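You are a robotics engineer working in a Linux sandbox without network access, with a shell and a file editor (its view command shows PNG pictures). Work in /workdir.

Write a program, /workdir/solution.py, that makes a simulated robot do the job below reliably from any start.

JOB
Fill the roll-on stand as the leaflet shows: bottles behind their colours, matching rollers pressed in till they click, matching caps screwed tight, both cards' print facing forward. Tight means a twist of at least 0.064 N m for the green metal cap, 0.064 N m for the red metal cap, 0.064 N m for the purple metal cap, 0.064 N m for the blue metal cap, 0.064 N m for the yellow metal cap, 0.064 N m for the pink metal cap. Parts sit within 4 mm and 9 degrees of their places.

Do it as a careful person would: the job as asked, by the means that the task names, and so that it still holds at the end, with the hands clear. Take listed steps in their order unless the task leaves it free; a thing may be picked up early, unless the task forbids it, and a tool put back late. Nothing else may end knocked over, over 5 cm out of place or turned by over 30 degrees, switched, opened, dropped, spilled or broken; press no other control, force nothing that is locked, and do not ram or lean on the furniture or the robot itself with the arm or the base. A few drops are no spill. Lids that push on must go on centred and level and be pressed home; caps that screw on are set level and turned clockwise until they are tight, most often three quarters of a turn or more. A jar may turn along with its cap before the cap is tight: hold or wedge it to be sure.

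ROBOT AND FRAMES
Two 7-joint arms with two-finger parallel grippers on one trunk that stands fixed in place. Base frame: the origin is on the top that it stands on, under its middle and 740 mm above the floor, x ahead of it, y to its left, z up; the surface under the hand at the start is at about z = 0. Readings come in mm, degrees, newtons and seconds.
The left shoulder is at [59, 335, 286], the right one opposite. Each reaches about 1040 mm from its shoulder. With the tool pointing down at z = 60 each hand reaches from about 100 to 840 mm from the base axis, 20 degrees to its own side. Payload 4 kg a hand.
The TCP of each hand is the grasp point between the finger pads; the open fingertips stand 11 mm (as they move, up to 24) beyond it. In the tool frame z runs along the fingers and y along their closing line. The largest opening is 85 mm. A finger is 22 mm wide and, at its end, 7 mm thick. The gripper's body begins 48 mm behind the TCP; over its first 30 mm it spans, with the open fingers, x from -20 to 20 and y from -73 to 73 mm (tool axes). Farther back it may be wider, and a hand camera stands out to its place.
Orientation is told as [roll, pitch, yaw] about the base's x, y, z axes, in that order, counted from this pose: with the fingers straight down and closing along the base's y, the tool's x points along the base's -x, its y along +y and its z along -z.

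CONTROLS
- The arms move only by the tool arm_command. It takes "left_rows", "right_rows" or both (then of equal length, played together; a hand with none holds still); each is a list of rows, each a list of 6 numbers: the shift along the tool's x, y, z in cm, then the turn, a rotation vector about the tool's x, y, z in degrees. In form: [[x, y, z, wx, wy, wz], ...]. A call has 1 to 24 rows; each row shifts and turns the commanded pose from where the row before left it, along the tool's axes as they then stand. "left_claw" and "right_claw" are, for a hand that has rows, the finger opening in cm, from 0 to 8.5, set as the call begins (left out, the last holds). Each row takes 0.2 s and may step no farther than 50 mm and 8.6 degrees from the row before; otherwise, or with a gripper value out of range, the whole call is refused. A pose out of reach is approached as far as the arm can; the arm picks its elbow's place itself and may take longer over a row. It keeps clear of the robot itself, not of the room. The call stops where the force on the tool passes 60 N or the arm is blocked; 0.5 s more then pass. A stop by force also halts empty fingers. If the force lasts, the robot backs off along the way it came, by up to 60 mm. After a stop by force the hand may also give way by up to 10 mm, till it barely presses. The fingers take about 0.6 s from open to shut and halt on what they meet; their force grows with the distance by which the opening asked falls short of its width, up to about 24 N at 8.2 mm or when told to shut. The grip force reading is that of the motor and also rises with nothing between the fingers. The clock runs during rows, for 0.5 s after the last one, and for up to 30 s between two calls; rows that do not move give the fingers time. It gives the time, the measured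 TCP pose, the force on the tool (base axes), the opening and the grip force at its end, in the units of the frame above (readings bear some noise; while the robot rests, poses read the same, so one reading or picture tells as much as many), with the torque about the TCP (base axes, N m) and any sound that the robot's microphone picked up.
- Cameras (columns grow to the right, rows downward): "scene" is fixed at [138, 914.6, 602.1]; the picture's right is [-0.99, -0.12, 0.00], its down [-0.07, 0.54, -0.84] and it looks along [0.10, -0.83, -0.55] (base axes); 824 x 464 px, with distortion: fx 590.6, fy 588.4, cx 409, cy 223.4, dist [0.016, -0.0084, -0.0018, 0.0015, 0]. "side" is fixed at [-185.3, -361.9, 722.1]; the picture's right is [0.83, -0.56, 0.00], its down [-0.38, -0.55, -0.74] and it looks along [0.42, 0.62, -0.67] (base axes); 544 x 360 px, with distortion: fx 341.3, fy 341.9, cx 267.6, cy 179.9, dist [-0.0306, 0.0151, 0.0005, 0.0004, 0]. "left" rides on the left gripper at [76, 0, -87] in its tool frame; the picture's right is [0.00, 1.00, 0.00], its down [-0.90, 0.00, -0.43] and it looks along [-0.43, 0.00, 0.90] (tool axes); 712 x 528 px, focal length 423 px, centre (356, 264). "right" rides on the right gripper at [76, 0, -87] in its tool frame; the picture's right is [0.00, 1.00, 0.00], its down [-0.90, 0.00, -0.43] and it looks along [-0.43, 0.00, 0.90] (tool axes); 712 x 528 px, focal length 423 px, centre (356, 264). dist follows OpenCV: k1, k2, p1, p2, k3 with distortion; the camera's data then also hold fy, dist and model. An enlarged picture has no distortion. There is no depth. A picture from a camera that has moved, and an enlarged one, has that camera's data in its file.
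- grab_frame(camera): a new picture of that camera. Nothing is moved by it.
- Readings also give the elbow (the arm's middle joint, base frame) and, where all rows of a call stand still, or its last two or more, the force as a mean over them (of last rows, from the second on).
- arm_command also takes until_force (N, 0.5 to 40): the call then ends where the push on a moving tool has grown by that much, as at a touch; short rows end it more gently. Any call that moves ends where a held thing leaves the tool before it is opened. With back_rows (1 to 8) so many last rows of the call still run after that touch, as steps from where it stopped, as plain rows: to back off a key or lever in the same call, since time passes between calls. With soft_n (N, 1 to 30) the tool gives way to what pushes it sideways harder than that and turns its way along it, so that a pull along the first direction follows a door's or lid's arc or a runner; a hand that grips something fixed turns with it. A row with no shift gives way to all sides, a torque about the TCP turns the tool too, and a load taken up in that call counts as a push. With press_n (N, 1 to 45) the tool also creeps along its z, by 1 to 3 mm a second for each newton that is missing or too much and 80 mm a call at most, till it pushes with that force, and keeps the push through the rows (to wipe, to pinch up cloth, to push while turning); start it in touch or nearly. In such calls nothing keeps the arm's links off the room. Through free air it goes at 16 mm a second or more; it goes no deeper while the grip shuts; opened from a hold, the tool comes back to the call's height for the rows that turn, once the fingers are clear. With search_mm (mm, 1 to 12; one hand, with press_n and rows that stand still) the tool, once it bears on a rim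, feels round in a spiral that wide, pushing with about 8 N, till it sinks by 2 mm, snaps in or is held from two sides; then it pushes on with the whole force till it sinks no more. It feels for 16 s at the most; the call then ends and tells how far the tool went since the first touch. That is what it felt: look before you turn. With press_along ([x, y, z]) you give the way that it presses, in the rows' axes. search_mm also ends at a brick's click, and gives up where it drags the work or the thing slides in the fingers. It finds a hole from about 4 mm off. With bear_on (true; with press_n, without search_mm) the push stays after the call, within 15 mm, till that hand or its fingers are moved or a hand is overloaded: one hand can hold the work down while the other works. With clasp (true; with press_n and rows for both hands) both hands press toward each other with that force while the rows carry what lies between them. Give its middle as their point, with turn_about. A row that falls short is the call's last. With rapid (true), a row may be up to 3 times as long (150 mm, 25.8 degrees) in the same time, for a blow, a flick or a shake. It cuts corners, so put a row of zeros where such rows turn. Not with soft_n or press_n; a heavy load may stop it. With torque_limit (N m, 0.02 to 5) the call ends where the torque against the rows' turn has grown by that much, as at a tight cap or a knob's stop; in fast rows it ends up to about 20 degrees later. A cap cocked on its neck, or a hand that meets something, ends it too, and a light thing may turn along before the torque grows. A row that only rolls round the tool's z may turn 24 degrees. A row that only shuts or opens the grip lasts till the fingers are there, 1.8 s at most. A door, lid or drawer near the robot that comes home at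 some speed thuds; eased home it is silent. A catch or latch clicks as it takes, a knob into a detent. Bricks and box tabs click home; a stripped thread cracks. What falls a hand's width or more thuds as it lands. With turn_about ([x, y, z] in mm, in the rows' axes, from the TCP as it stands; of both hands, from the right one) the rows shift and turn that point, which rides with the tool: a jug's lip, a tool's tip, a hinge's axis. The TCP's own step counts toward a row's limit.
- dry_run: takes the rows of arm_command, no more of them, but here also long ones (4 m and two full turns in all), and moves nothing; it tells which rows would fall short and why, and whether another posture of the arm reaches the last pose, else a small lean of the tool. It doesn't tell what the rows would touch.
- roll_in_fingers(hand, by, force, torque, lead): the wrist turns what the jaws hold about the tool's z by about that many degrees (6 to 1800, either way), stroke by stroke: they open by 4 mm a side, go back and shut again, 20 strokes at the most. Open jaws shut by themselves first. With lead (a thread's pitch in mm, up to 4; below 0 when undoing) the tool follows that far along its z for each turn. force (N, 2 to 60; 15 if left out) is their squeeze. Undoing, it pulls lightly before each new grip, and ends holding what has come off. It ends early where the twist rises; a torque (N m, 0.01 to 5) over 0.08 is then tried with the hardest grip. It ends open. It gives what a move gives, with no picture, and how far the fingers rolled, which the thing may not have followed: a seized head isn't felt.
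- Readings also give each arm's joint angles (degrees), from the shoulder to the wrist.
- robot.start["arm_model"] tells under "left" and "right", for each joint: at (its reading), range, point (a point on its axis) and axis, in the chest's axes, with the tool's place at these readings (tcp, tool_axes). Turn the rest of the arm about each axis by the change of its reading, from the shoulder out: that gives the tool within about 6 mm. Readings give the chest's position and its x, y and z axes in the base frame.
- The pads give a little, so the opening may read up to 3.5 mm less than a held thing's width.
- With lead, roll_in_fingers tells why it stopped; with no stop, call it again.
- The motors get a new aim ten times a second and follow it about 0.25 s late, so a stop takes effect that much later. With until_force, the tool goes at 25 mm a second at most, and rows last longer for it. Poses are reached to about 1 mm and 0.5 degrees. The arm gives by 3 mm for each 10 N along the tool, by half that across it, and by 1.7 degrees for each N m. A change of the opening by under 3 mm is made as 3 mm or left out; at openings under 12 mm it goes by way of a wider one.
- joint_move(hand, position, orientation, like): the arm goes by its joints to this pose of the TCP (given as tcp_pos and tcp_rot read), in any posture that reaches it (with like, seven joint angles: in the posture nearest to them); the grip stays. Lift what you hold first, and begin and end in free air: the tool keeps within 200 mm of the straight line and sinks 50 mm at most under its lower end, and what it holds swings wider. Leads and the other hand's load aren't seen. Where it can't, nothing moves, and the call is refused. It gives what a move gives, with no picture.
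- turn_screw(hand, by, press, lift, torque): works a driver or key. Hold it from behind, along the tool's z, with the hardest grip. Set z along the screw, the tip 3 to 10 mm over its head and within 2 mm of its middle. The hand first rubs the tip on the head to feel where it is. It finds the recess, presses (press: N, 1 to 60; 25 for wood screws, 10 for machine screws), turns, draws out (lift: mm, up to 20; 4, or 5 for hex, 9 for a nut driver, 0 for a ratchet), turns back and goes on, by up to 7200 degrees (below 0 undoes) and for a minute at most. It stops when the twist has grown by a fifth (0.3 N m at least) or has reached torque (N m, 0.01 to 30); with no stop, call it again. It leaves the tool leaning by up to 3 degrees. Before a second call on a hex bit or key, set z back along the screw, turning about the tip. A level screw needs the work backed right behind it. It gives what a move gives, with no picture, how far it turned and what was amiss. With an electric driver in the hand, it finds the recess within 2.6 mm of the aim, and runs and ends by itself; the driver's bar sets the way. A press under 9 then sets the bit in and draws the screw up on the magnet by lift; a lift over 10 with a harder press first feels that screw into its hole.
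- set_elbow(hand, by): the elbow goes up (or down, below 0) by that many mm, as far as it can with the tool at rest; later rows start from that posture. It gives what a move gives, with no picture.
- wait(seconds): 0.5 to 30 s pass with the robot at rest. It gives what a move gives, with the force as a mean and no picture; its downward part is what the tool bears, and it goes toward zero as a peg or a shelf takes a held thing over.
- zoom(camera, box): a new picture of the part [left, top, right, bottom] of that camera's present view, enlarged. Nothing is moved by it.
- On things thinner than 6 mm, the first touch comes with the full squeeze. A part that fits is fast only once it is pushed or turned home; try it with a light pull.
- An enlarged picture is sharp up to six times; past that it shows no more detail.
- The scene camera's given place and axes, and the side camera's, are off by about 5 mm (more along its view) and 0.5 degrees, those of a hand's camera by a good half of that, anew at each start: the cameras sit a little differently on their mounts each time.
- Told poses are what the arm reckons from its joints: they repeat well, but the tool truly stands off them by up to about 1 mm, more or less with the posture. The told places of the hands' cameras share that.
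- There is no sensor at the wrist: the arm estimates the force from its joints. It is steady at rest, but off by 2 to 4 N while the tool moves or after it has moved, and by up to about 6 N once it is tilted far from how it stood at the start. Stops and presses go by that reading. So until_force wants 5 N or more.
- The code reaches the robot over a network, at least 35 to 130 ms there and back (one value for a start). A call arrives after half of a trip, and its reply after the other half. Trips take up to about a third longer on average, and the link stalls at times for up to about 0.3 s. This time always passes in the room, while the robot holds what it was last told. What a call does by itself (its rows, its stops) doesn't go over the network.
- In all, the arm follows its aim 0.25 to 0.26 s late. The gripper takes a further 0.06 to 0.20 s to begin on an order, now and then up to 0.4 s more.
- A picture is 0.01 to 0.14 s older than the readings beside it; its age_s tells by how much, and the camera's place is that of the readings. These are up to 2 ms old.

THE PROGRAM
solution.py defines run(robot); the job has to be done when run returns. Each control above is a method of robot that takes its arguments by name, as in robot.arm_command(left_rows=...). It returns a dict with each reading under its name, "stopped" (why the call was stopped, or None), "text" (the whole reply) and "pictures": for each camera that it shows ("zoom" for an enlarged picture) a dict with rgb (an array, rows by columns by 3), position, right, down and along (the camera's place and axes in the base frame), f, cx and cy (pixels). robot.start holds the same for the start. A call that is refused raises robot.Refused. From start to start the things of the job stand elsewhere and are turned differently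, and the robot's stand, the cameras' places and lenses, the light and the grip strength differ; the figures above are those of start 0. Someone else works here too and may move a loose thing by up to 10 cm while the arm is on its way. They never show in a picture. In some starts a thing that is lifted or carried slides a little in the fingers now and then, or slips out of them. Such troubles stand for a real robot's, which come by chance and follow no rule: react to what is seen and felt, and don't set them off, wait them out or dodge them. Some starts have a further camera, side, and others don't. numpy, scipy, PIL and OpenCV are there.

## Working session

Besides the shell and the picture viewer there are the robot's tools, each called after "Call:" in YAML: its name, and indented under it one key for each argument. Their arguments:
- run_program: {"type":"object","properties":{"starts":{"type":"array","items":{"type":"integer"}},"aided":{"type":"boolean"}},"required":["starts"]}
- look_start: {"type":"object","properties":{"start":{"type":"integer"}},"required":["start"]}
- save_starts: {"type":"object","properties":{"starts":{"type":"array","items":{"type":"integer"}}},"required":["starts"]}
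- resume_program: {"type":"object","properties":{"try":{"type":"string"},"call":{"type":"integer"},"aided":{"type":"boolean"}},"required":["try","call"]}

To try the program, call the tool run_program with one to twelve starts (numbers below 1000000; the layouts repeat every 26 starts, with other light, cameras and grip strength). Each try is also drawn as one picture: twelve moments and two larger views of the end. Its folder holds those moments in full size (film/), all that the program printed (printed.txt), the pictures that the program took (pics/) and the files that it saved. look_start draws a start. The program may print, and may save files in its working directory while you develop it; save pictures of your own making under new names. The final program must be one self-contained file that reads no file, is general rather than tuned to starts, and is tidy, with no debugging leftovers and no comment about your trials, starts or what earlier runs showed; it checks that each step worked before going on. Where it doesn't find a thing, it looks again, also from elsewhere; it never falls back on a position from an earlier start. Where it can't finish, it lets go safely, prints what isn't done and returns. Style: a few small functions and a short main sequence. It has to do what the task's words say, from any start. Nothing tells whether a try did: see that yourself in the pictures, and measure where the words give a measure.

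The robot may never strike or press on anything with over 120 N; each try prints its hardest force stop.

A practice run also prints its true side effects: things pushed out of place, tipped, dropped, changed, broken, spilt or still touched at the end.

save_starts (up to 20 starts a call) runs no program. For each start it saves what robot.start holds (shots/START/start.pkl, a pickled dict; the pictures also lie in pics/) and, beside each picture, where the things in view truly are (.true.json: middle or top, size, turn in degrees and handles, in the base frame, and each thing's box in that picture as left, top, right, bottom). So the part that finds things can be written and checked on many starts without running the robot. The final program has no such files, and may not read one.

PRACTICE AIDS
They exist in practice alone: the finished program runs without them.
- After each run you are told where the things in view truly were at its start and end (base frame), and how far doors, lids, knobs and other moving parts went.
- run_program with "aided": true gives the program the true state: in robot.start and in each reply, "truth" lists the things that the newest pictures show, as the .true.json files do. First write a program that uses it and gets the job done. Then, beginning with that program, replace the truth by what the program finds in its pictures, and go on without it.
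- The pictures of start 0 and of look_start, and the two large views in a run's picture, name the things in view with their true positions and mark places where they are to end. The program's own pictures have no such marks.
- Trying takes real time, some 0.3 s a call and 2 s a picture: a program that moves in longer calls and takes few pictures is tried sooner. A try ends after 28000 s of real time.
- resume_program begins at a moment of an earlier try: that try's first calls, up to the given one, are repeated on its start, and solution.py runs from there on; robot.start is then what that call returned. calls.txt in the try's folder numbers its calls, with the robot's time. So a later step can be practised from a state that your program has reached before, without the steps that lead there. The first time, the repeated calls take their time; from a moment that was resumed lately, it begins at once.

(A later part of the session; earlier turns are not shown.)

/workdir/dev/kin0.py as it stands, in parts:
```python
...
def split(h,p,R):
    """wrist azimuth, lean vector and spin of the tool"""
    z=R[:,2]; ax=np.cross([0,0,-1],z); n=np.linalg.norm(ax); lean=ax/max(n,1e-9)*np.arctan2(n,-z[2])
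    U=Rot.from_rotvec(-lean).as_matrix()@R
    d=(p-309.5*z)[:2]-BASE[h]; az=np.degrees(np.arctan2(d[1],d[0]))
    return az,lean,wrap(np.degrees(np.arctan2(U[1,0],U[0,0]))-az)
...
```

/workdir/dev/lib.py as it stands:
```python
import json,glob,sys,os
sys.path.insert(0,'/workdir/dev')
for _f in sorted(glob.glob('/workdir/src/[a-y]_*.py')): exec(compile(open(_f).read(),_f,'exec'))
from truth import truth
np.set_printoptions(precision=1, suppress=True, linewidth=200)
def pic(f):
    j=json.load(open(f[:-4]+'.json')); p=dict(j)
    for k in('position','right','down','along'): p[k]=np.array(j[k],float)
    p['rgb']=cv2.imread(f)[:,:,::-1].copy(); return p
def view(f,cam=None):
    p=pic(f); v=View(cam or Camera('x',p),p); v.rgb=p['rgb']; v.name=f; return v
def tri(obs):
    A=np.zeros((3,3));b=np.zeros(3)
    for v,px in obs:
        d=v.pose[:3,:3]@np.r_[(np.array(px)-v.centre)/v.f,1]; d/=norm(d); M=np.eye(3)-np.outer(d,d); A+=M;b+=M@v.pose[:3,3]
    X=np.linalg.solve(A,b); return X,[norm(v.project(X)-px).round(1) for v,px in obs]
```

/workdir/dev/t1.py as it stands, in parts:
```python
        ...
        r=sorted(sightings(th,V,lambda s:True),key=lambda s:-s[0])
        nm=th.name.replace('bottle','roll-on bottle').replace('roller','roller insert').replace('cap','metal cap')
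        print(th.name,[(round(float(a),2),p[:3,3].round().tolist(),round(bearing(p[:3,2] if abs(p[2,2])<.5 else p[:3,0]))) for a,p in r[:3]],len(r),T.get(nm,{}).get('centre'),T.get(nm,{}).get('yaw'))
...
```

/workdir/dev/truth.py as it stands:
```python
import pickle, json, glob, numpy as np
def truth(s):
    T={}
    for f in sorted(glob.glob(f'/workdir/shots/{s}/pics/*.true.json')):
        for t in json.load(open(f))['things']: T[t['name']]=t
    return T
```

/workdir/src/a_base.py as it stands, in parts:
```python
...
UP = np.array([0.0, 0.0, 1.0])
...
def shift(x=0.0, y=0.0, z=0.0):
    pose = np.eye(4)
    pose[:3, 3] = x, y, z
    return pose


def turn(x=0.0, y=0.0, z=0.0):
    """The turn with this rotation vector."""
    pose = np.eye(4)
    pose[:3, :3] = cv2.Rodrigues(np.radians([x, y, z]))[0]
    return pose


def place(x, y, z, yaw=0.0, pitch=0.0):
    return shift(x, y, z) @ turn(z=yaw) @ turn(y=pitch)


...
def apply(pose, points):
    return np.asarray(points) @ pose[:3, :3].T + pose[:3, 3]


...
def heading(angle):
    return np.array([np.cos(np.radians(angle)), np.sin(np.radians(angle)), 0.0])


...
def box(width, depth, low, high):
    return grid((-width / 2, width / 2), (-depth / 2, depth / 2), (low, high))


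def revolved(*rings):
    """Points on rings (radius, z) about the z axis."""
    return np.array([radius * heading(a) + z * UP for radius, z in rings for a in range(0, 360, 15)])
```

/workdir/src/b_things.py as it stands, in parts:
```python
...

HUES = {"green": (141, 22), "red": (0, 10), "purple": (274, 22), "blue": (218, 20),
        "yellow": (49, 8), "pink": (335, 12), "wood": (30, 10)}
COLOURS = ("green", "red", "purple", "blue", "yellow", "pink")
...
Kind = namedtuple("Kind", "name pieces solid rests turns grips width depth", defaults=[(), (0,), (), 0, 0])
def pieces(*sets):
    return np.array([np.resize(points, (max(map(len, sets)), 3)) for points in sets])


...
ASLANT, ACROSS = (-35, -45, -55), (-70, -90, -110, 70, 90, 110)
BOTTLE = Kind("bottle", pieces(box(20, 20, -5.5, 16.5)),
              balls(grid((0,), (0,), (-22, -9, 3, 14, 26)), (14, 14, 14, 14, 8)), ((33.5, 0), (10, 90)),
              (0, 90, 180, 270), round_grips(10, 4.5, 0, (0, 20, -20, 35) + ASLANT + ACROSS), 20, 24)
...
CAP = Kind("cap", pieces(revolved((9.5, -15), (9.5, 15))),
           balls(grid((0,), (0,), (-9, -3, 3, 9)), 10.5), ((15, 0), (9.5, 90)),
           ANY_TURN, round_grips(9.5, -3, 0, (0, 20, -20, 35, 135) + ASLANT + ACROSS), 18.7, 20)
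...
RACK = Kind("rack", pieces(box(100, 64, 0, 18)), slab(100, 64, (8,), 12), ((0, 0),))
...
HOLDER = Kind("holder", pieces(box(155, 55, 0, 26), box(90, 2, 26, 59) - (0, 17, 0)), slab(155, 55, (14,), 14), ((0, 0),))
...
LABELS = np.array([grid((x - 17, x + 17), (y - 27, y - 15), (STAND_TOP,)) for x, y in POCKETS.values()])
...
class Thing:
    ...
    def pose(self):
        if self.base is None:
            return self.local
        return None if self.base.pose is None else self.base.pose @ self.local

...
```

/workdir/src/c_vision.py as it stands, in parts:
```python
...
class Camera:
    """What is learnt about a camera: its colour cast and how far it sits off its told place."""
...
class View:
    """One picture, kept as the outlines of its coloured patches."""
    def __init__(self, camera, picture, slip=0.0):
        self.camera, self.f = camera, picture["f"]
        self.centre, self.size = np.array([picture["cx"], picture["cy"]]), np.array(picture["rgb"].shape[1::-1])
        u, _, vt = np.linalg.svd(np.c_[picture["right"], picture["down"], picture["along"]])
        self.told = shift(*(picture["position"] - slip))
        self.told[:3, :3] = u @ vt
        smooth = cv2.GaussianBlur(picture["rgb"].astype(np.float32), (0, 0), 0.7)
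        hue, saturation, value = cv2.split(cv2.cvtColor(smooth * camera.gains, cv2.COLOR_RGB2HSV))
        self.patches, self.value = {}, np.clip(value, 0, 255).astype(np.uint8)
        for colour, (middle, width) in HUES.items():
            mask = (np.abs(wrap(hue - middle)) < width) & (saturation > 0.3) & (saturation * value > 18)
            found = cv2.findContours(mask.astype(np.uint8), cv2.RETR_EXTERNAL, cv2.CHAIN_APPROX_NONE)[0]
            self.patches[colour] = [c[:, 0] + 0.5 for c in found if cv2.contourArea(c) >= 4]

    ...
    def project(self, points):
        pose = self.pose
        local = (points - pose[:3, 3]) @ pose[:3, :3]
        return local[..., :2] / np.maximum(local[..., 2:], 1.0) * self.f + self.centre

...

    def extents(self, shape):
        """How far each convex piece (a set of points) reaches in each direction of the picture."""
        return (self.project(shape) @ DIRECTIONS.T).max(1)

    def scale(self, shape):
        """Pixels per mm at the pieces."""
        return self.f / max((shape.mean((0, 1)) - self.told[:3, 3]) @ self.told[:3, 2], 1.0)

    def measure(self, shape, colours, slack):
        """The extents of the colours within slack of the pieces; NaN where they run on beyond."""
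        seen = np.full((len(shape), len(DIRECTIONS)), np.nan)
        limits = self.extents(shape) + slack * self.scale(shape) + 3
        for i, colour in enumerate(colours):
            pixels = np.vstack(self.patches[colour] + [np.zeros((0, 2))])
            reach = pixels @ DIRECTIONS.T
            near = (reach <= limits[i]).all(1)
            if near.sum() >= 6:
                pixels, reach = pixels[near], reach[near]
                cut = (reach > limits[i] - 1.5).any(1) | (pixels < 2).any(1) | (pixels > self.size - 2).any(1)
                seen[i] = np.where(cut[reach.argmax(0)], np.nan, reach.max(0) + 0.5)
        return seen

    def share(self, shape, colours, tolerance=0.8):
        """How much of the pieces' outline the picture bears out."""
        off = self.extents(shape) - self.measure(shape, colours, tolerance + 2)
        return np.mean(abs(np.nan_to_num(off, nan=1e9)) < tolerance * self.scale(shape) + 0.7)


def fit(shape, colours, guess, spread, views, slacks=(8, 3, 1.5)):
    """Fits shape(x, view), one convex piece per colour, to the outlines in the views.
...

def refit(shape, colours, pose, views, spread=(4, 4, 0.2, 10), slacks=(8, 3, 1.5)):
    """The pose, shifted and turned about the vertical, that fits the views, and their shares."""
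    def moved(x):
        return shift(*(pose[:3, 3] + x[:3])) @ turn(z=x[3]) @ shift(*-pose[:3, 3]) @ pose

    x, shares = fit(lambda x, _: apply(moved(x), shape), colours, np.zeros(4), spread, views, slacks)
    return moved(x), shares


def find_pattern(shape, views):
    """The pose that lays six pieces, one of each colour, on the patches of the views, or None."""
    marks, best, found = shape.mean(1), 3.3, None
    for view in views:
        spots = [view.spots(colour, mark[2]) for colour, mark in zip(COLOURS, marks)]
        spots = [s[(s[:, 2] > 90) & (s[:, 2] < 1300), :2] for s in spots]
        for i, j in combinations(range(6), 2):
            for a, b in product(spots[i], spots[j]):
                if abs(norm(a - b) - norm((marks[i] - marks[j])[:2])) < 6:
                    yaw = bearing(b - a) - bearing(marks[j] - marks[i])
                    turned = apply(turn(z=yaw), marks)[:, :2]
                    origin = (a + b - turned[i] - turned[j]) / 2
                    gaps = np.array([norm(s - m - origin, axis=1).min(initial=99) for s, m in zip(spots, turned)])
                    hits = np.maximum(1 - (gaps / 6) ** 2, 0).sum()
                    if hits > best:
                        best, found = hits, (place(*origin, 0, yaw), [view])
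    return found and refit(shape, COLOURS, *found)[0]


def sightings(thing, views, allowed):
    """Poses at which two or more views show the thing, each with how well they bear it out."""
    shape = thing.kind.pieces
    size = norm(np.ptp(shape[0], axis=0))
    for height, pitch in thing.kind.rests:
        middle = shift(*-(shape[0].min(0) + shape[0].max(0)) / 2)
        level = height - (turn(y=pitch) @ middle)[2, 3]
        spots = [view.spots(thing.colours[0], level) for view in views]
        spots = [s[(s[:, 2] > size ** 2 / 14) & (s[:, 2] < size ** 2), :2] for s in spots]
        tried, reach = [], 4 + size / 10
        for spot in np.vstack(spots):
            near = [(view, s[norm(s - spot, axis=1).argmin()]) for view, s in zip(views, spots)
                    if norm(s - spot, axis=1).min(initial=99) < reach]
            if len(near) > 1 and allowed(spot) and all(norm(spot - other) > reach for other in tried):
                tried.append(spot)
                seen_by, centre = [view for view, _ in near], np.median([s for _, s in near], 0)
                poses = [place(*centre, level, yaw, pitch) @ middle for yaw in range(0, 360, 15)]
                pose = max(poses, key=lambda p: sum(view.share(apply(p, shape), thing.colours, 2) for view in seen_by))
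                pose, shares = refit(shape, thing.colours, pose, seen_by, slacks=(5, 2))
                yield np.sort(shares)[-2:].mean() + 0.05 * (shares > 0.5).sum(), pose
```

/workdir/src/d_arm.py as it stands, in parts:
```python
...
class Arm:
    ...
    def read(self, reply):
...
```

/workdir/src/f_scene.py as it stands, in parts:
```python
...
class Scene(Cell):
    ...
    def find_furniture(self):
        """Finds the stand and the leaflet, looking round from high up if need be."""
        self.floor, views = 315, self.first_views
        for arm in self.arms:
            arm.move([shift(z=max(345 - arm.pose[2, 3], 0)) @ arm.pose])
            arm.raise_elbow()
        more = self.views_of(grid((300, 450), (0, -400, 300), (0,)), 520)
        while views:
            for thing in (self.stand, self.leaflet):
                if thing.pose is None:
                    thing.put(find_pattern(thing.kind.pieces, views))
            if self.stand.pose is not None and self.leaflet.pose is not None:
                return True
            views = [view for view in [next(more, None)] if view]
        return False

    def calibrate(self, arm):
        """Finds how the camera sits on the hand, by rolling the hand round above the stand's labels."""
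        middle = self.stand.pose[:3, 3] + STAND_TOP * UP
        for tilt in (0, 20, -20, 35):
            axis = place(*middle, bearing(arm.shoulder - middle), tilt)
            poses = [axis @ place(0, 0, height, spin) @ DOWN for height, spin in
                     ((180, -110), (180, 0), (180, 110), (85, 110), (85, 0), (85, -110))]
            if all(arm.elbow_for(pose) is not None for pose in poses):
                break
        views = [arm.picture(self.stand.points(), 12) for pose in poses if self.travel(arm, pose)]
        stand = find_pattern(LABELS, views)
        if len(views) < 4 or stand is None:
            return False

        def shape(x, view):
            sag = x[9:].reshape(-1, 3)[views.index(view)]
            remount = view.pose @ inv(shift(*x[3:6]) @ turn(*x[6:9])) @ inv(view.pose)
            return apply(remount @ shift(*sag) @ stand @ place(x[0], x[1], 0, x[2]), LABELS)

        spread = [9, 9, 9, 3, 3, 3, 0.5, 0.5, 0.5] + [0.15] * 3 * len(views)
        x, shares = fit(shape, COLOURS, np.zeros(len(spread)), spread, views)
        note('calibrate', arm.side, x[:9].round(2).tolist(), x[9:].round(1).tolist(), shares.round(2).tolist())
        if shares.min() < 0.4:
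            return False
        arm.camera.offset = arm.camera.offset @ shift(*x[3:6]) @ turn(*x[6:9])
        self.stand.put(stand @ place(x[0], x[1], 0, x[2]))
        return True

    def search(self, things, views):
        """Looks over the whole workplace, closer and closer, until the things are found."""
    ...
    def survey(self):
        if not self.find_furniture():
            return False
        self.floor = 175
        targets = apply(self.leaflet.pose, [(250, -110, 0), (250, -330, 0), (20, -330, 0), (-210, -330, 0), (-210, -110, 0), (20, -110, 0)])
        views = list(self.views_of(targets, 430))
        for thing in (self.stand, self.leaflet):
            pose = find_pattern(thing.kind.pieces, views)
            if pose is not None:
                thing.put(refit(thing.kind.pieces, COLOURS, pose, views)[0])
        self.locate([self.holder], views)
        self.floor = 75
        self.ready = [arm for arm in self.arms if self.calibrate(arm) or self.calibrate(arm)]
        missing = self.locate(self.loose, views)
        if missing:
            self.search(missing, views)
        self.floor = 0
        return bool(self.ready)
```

```bash
cd /workdir; grep -h calibrate runs/026_*/log.txt | sed -E 's/\] \[[^]]*\] \[/] [/' | cut -c1-150; cat > dev/runlib.py <<'E'
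from lib import *
import pickle,re
def load(run):
    """views of a run with calibrated cameras, each tagged with the note before it"""
    F=pickle.load(open(run+'/found.pkl','rb')); cams={}
    for s in('left','right'):
        cams[s]=Camera(s,pic(f'{run}/pics/000_{s}.png')); cams[s].offset=F['off'][s]
    out=[];n=0;tag=''
    for l in open(run+'/log.txt'):
        if l.startswith('   #'): tag=l[5:].strip(); continue
        n+=1
        m=re.search(r"\] (zoom|grab_) \{'camera': '(\w+)'",l)
        if m: out.append((m[1],m[2],tag)); tag=''
    fs=sorted(f for f in glob.glob(run+'/pics/*.png') if '/000_' not in f)
    assert len(fs)==len(out),(len(fs),len(out))
    V=[]
    for f,(k,s,tag) in zip(fs,out):
        p=pic(f); v=View(cams.get(s) or Camera(s,p),p,F['slip'].get(s,0)); v.rgb=p['rgb'];v.name=f;v.tag=tag;v.zoom=k=='zoom';V.append(v)
    return F,V
def masked(v,colours=None):
    im=v.rgb[:,:,::-1].copy()
    for c in colours or HUES:
        for p in v.patches[c]: cv2.polylines(im,[(p-.5).astype(np.int32)],True,(255,255,0),1)
    return im
def draw(im,v,shape,col=(0,0,255)):
    for p in v.project(shape): cv2.polylines(im,[cv2.convexHull(np.rint(p-.5).astype(np.int32))],True,col,1)
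def crop(im,v,pts,margin,size=260):
    c=v.project(pts.reshape(-1,3)); m=(c.min(0)+c.max(0))/2; h=np.ptp(c,axis=0).max()/2+margin*v.scale(pts); k=size/2/h
    return cv2.warpAffine(im,np.array([[k,0,size/2-k*m[0]],[0,k,size/2-k*m[1]]]),(size,size),flags=cv2.INTER_AREA)
def sheet(ims,cols,out='/workdir/dev/v.png'):
    ims=list(ims)
    while len(ims)%cols: ims.append(ims[0]*0)
    cv2.imwrite(out,np.vstack([np.hstack(ims[i:i+cols]) for i in range(0,len(ims),cols)]))
def label(im,t): cv2.putText(im,t,(3,14),0,.45,(0,255,255),1); return im
E
cd dev; cat > t2.py <<'E'
from runlib import *
ims=[]
for s in (2,3,4,5,9,16):
    F,V=load(f'../runs/026_start{s}'); T=truth(s)
    for v in V:
        if v.tag.endswith('bottle'):
            c=v.tag.split()[1]; t=T[c+' roll-on bottle']; P=apply(place(*t['centre'][:2],33.5,t['yaw']),BOTTLE.pieces)
            im=masked(v,[c]); draw(im,v,P); ims.append(label(crop(im,v,P,14),str(s)))
sheet(ims,6)
E
python3 t2.py
```

```text
   # calibrate right [-2.82, -0.24, 0.07, 0.57, -1.72, 2.32, 0.33, -0.15, -0.13] [1.0, 1.0, 1.0, 1.0, 1.0, 1.0]
   # calibrate left [-0.24, 0.87, 0.2, -1.21, 0.53, -0.2, 0.05, 0.09, -0.16] [1.0, 1.0, 1.0, 1.0, 1.0, 1.0]
   # calibrate right [-7.88, 4.11, 0.01, 2.16, 4.91, 6.32, -0.24, 0.3, 0.09] [0.88, 1.0, 1.0, 1.0, 1.0, 1.0]
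   # calibrate left [-2.0, 1.64, -0.03, -0.81, 1.93, 4.41, 0.17, -0.01, 0.02] [1.0, 0.92, 1.0, 1.0, 1.0, 1.0]
   # calibrate right [-0.55, 1.99, 0.1, 0.49, 2.59, 2.13, 0.22, -0.11, -0.1] [1.0, 1.0, 1.0, 1.0, 1.0, 1.0]
   # calibrate left [-2.83, 2.4, 0.08, 2.44, -1.77, -3.59, 0.01, 0.08, -0.08] [1.0, 1.0, 1.0, 1.0, 1.0, 1.0]
   # calibrate right [-2.23, -1.25, -0.01, -0.32, 1.29, 5.57, 0.03, -0.04, 0.02] [1.0, 1.0, 1.0, 1.0, 1.0, 1.0]
   # calibrate left [-1.23, 0.24, 0.07, -0.29, 0.1, -0.16, 0.23, 0.0, -0.01] [1.0, 1.0, 1.0, 1.0, 1.0, 1.0]
   # calibrate right [0.08, -1.06, -0.09, -2.24, 0.5, 4.13, 0.17, 0.18, 0.16] [1.0, 1.0, 1.0, 1.0, 1.0, 1.0]
   # calibrate left [-1.94, 0.79, -0.01, 1.56, 0.8, 3.9, 0.16, 0.07, 0.01] [1.0, 1.0, 1.0, 1.0, 1.0, 1.0]
   # calibrate right [-3.87, -1.83, 0.14, 4.76, 2.23, 0.89, 0.19, -0.1, -0.29] [0.79, 1.0, 1.0, 1.0, 0.8, 0.83]
   # calibrate left [0.18, -1.92, -0.07, -1.3, 1.01, -1.64, 0.18, -0.08, 0.04] [1.0, 1.0, 1.0, 1.0, 1.0, 1.0]
   # calibrate right [0.12, 0.11, -0.16, -1.5, 0.25, -0.7, 0.01, 0.25, 0.18] [1.0, 1.0, 1.0, 1.0, 1.0, 1.0]
   # calibrate left [5.5, -0.38, -0.07, -2.31, -2.04, 2.6, 0.32, -0.42, -0.15] [1.0, 1.0, 1.0, 1.0, 1.0, 1.0]
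   # calibrate right [1.86, -4.79, 0.21, 3.87, -3.14, -1.66, -0.08, 0.05, -0.18] [1.0, 1.0, 1.0, 1.0, 1.0, 1.0]
   # calibrate left [-1.19, -7.05, 0.22, 3.67, 3.69, 1.73, 0.06, 0.47, -0.17] [0.92, 1.0, 1.0, 1.0, 1.0, 0.92]
```

View /workdir/dev/v.png

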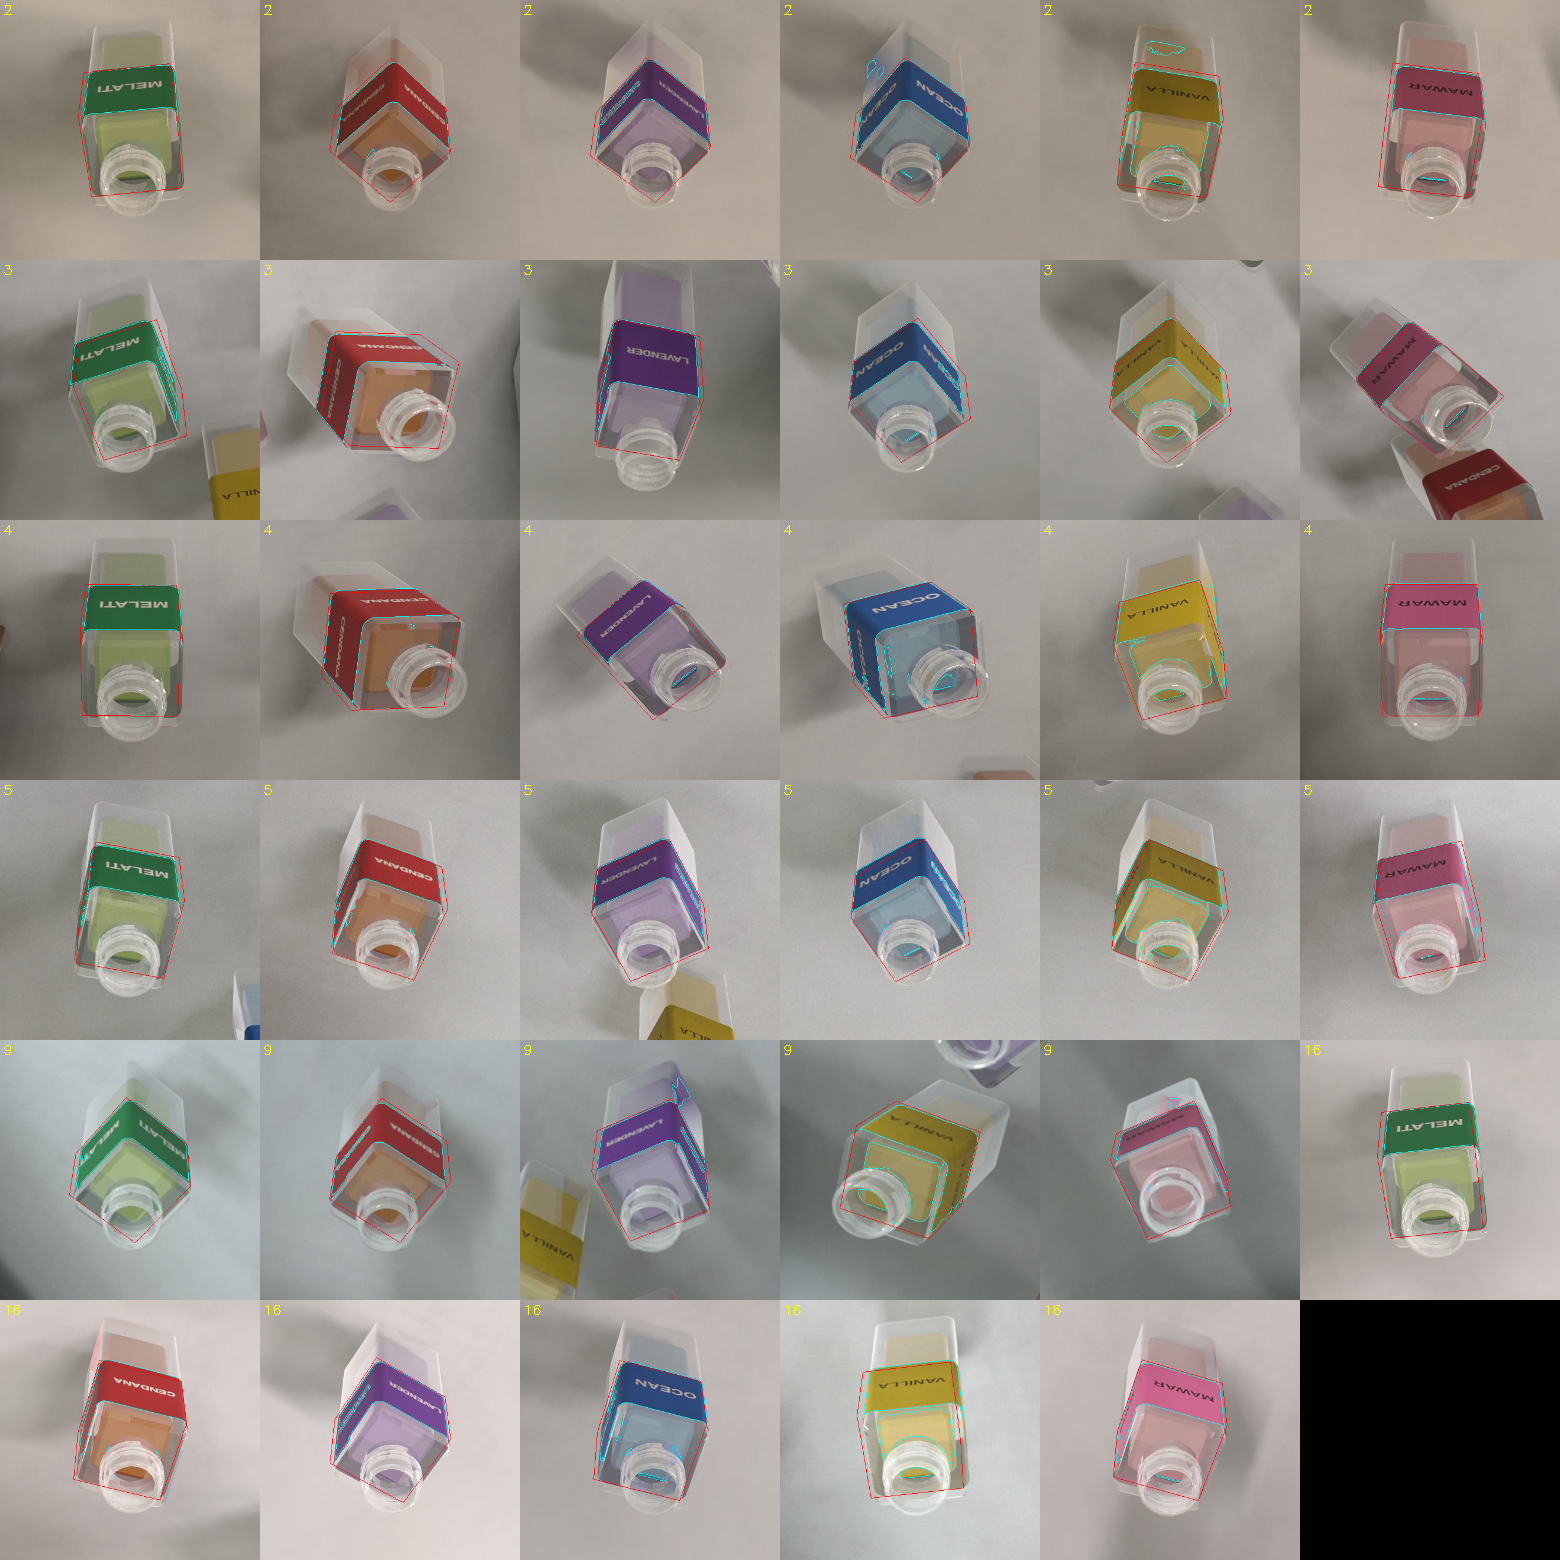

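```bash
cd /workdir/dev; cat > t3.py <<'E'
from runlib import *
ims=[];im2=[]
for s in (2,3,4,5,7,9,10,16):
    F,V=load(f'../runs/026_start{s}'); T=truth(s)
    for v in V:
        w=v.tag.split()
        if w and w[0]=='end':
            P=apply(F['poses'][w[1]+' cap'],CAP.pieces)
            im=masked(v,[w[1]]); draw(im,v,P); ims.append(label(crop(im,v,P,3,160),f'{s} {w[3]}'))
        if v.tag.endswith('holder'):
            x=T['header card']; P=apply(place(*x['centre'][:2],0,x['yaw'])@shift(0,-17,0),HOLDER.pieces)
            im=masked(v,['wood','yellow']); draw(im,v,P); im2.append(label(crop(im,v,P,10,400),f'{s}'))
        if v.tag.endswith('rack'):
            P=apply(F['poses']['wood rack'],RACK.pieces)
            im=masked(v,['wood','yellow']); draw(im,v,P); im2.append(label(crop(im,v,P,10,400),f'{s}'))
sheet(ims,10); sheet(im2[:12],4,'v2.png')
E
python3 t3.py
```

```text
(no output)
```

View /workdir/dev/v.png

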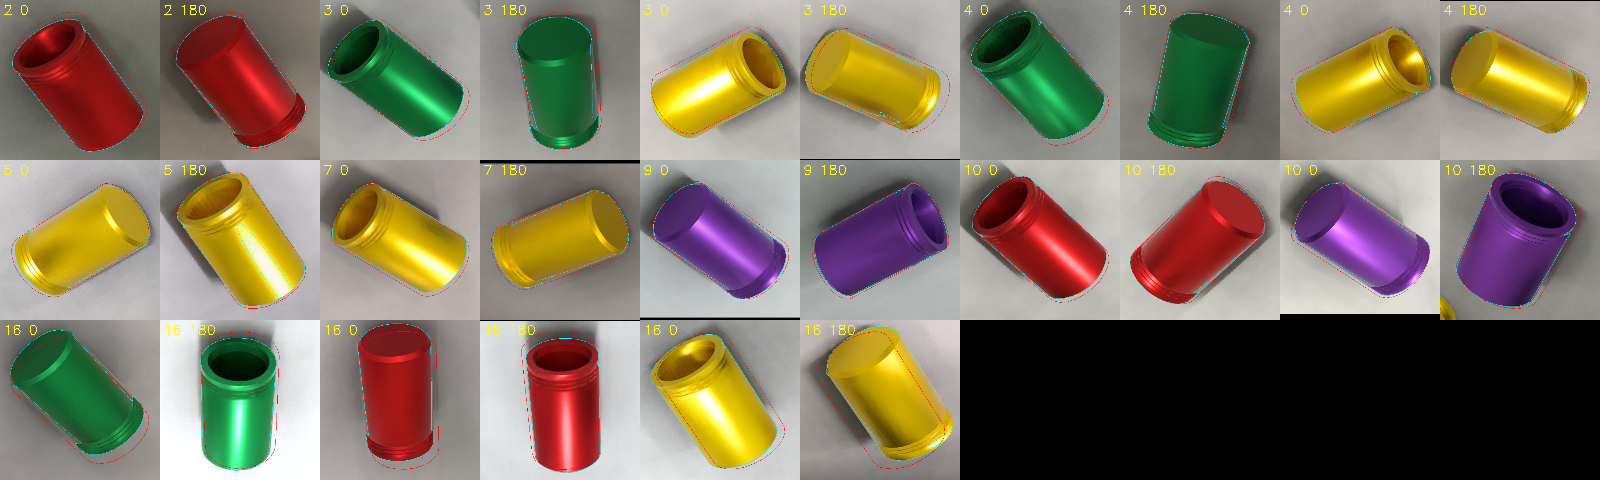

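View /workdir/dev/v2.png

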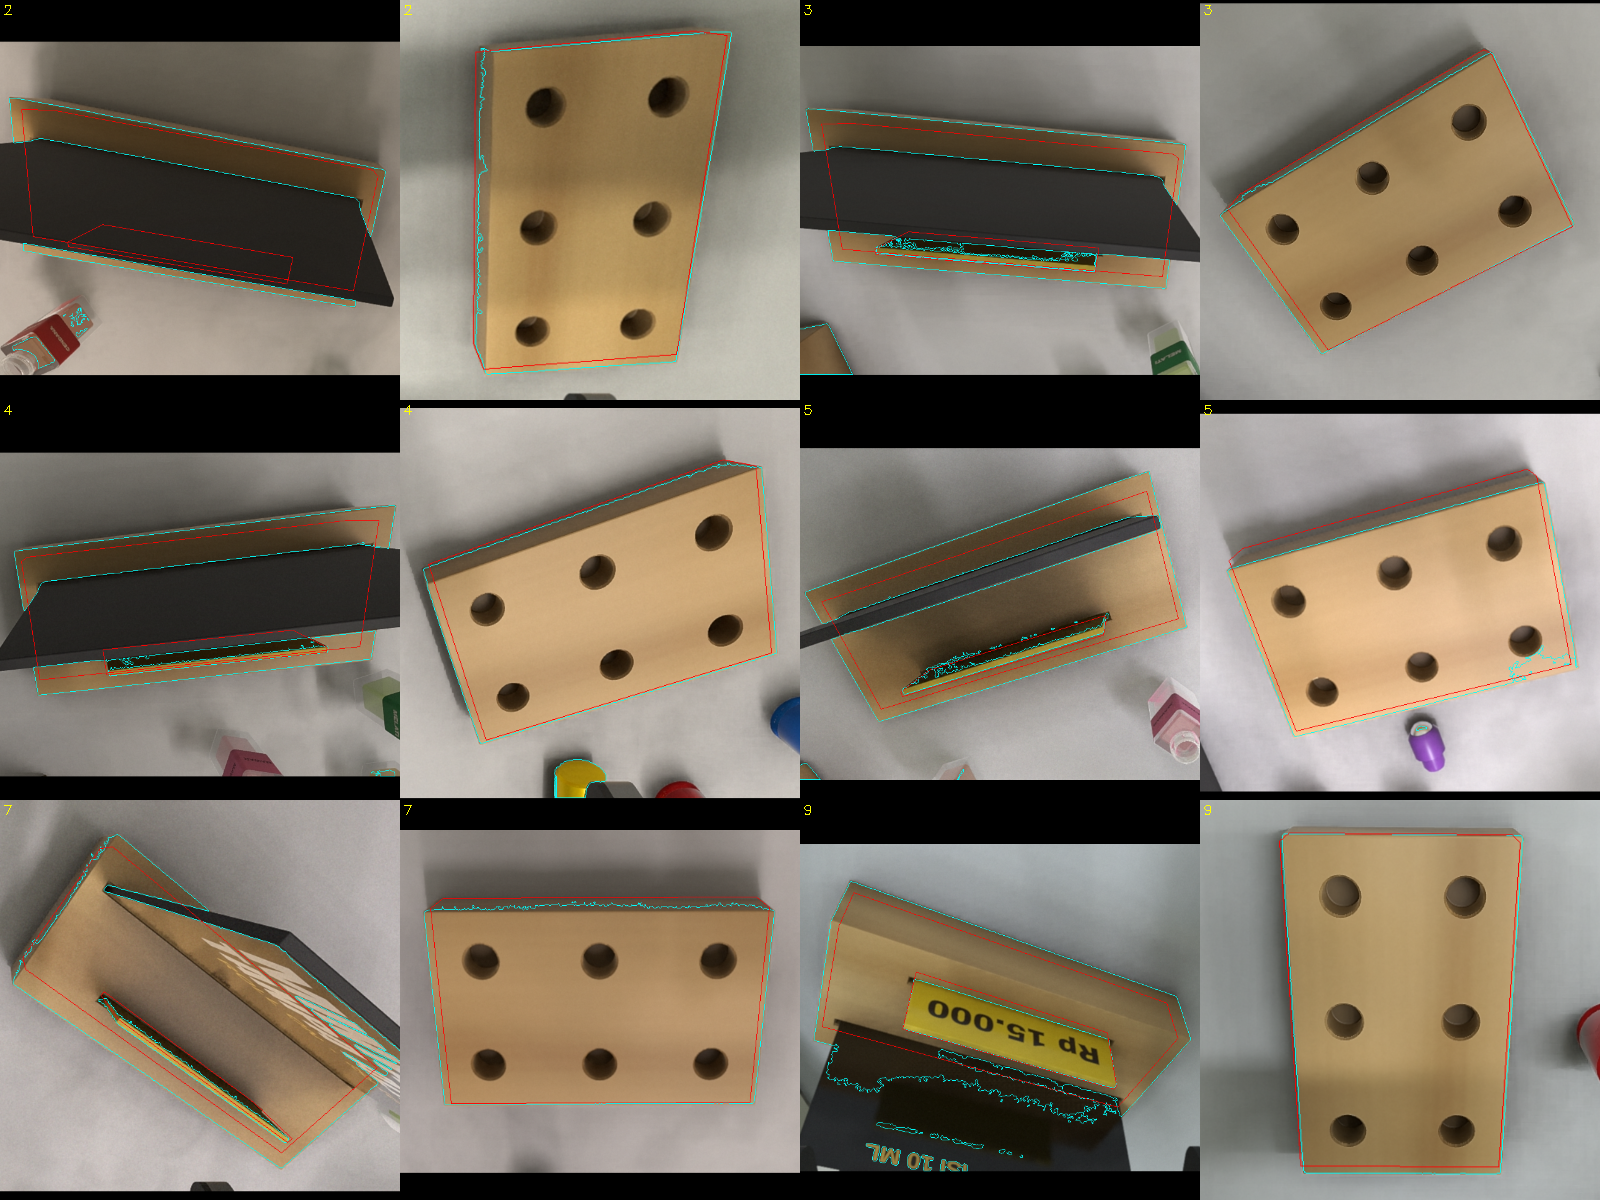

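```bash
cd /workdir; python3 - <<'E'
s=open('src/b_things.py').read()
s=s.replace('''HUES = {"green": (141, 22), "red": (0, 10), "purple": (274, 22), "blue": (218, 20),
        "yellow": (49, 8), "pink": (335, 12), "wood": (30, 10)}''','''# For each colour: its hue, how far from that it may lie, and its least saturation.
HUES = {"green": (141, 22, 0.3), "red": (0, 10, 0.4), "purple": (274, 22, 0.36), "blue": (218, 20, 0.42),
        "yellow": (49, 8, 0.57), "pink": (335, 12, 0.3), "wood": (31, 11, 0.3)}''')
s=s.replace('''BOTTLE = Kind("bottle", pieces(box(20, 20, -5.5, 16.5)),''','''BAND_NORMALS = np.array([heading(corner + a) for corner in range(0, 360, 90) for a in (0.1, 30, 60, 89.9)] * 2)
BAND = 8.5 * np.sign(BAND_NORMALS) + 1.6 * BAND_NORMALS + np.repeat([-5.5 * UP, 16.5 * UP], 16, 0)
BOTTLE = Kind("bottle", pieces(BAND),''')
open('src/b_things.py','w').write(s)
s=open('src/c_vision.py').read()
s=s.replace("for colour, (middle, width) in HUES.items():","for colour, (middle, width, least) in HUES.items():").replace("(saturation > 0.3)","(saturation > least)")
s=s.replace('''    def extents(self''','''    def outline(self, kind, pose):
        """A kind's pieces at a pose. Of a bottle's label only what faces the camera shows."""
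        if kind is not BOTTLE:
            return apply(pose, kind.pieces)
        rays = apply(inv(pose), self.pose[:3, 3]) - BAND
        facing = (rays * BAND_NORMALS).sum(1) / norm(rays, axis=1)
        return apply(pose, [np.where(facing[:, None] > 0.03, BAND, BAND[facing.argmax()])])

    def extents(self''')
s=s.replace('''            pixels = np.vstack(self.patches[colour] + [np.zeros((0, 2))])
''','''            pixels = np.vstack([p for p in self.patches[colour] if cv2.contourArea(np.float32(p)) > speck] + [np.zeros((0, 2))])
''').replace('''        limits = self.extents(shape) + slack * self.scale(shape) + 3
''','''        limits, speck = self.extents(shape) + slack * self.scale(shape) + 3, 12 * self.scale(shape) ** 2
''')
a=s.index('def refit');b=s.index('def find_pattern')
s=s[:a]+'''def refit(thing, pose, views, spread=(4, 4, 0.2, 10), slacks=(8, 3, 1.5)):
    """The pose, shifted and turned about the vertical, that fits the views, and their shares."""
    def moved(x):
        return shift(*(pose[:3, 3] + x[:3])) @ turn(z=x[3]) @ shift(*-pose[:3, 3]) @ pose

    x, shares = fit(lambda x, view: view.outline(thing.kind, moved(x)), thing.colours, np.zeros(4), spread, views, slacks)
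    return moved(x), shares


'''+s[b:]
s=s.replace("def find_pattern(shape, views):","def find_pattern(thing, views):").replace("marks, best, found = shape.mean(1)","marks, best, found = thing.kind.pieces.mean(1)").replace("refit(shape, COLOURS, *found)","refit(thing, *found)")
s=s.replace('''        tried, reach''','''        if thing.kind is BOTTLE:
            rays = [s - view.pose[:2, 3] for view, s in zip(views, spots)]
            spots = [s + 6 * r / norm(r, axis=1, keepdims=True) for s, r in zip(spots, rays)]
        tried, reach''')
s=s.replace("view.share(apply(p, shape), thing.colours, 2)","view.share(view.outline(thing.kind, p), thing.colours, 2)").replace("refit(shape, thing.colours, pose, seen_by","refit(thing, pose, seen_by")
open('src/c_vision.py','w').write(s)
s=open('src/f_scene.py').read()
s=s.replace("find_pattern(thing.kind.pieces, views)","find_pattern(thing, views)").replace("find_pattern(LABELS, views)","find_pattern(self.stand, views)").replace("refit(thing.kind.pieces, COLOURS, pose, views)","refit(thing, pose, views)")
open('src/f_scene.py','w').write(s)
E
cd dev; cat > t4.py <<'E'
from runlib import *
import lib
np.set_printoptions(precision=2)
R={s:load(f'../runs/026_start{s}') for s in (2,3,4,5,7,9,10,16)}
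def mv(pose,x): return shift(*(pose[:3,3]+[x[0],x[1],0]))@turn(z=x[2])@shift(*-pose[:3,3])@pose
out={}
for s,(F,V) in R.items():
    T=truth(s); ends={}
    for v in V:
        w=v.tag.split()
        if v.tag.endswith('bottle'):
            t=T[w[1]+' roll-on bottle']; P=place(*t['centre'][:2],33.5,t['yaw'])
            def shape(x,view):
                B=x[3]*np.sign(BAND_NORMALS)+x[4]*BAND_NORMALS+np.repeat([x[5]*UP,x[6]*UP],16,0); p=mv(P,x)
                rays=apply(inv(p),view.pose[:3,3])-B; f=(rays*BAND_NORMALS).sum(1)/norm(rays,axis=1)
                return apply(p,[np.where(f[:,None]>0.03,B,B[f.argmax()])])
            x,sh=fit(shape,[w[1]],[0,0,0,8.5,1.6,-5.5,16.5],[.4,.4,1,2,2,3,3],[v],(3,1.5)); out.setdefault('bottle',[]).append(np.r_[x,sh])
        if w and w[0]=='end': ends.setdefault(w[1],[]).append(v)
        if v.tag.endswith('roller'):
            t=T.get(w[1]+' roller insert'); P=place(*t['centre'][:2],6.1,t['yaw']-90,90)
            x,sh=fit(lambda x,view:apply(mv(P,x),[revolved((x[3],-x[4]),(4.4,-8.5),(x[5],-3),(x[5],x[6]),(x[7],x[8]))]),[w[1]],[0,0,0,3.5,10,6.1,6,5,7.5],[.4,.4,1,1,1,1,1,1,1],[v],(3,1.5,1)); out.setdefault('roller',[]).append(np.r_[x,sh])
        if v.tag.endswith('holder'):
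            t=T['header card']; P=place(*t['centre'][:2],0,t['yaw'])@shift(0,-17,0)
            vs=[v]+[u for u in V[:6]]
            x,sh=fit(lambda x,view:apply(P,pieces(box(x[0],x[1],x[2],x[2])+(x[3],x[4],0))),['wood'],[162,62,30,0,0],[9,9,9,3,3],vs,(8,4,2)); out.setdefault('holder',[]).append(np.r_[x,sh.max()])
        if v.tag.endswith('rack'):
            P=F['poses']['wood rack']; vs=[v]+[u for u in V[:6]]
            x,sh=fit(lambda x,view:apply(mv(P,x),pieces(box(x[3],x[4],x[5],x[5]))),['wood'],[0,0,0,100,64,18],[9,9,9,9,9,9],vs,(8,4,2)); out.setdefault('rack',[]).append(np.r_[x,sh.max()])
    for c,vs in ends.items():
        res=[]
        for e in (0,180):
            P=F['poses'][c+' cap']@turn(y=e)
            x,sh=fit(lambda x,view:apply(mv(P,x)@turn(y=x[8]),[revolved((x[3],-x[4]),(x[3],-10),(x[5],x[6]),(x[7],x[4]))]),[c],[0,0,0,9.5,15,9,14,8,0],[4,4,10,1,1,1,1,1,1],vs,(5,2,1,.6))
            Q=mv(P,x); con=[]
            for z in(-15,15):
                v=max(vs,key=lambda v:(v.pose[:3,3]-Q[:3,3])@Q[:3,2]*z); px=v.project(apply(Q,revolved((2,z),(4,z),(6.5,z)))).astype(int)
                val=v.value[px[:,1],px[:,0]].astype(float); con.append(val.std()/val.mean())
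            res.append(np.r_[x,con])
        out.setdefault('cap',[]).append(max(res,key=lambda r:r[-2]))
for k,a in out.items():
    a=np.array(a); print(k,len(a),'\n',np.median(a,0),'\n',a.std(0))
print(np.array(out['cap'])[:,-2:].T); print(np.array(out['holder']))
E
python3 t4.py
```

```text
bottle 47 
 [ 0.02 -0.01 -0.06  8.05  2.05 -5.37 15.36  1.  ] 
 [0.49 0.3  0.52 0.81 0.95 0.99 1.22 0.13]
roller 15 
 [ 0.01  0.17 -0.03  3.49  9.89  5.99  5.39  4.68  6.87  1.  ] 
 [0.58 0.34 0.17 0.17 0.34 0.17 0.3  0.25 0.38 0.  ]
holder 8 
 [160.13  65.59  29.26  -0.15  -0.22   1.  ] 
 [1.32 0.76 1.5  0.7  1.08 0.22]
rack 8 
 [ -0.73   0.47  -0.02 103.54  64.26  17.26   0.94] 
 [0.37 0.66 0.48 0.41 0.94 1.34 0.1 ]
cap 13 
 [ 0.52  0.15 -0.51  9.29 15.32  9.22 13.83  7.74  0.12  0.27  0.04] 
 [1.21 0.93 0.93 0.32 0.32 0.12 0.25 0.33 0.37 0.15 0.04]
[[0.36 0.39 0.09 0.49 0.27 0.11 0.19 0.27 0.26 0.58 0.58 0.2  0.26]
 [0.12 0.03 0.   0.02 0.04 0.02 0.14 0.06 0.01 0.08 0.04 0.02 0.07]]
[[160.15  65.84  28.93  -0.47  -1.67   1.  ]
 [158.38  64.69  32.21  -0.1    1.     1.  ]
 [162.72  66.49  26.97   1.77  -1.11   1.  ]
 [159.73  65.5   29.57   0.14   0.92   1.  ]
 [160.59  64.46  28.95   0.43  -1.23   0.71]
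 [160.36  65.03  29.73  -0.25   0.67   0.46]
 [158.18  66.76  31.28  -0.2   -1.13   0.54]
 [160.11  65.67  28.93  -0.55   0.74   1.  ]]
```

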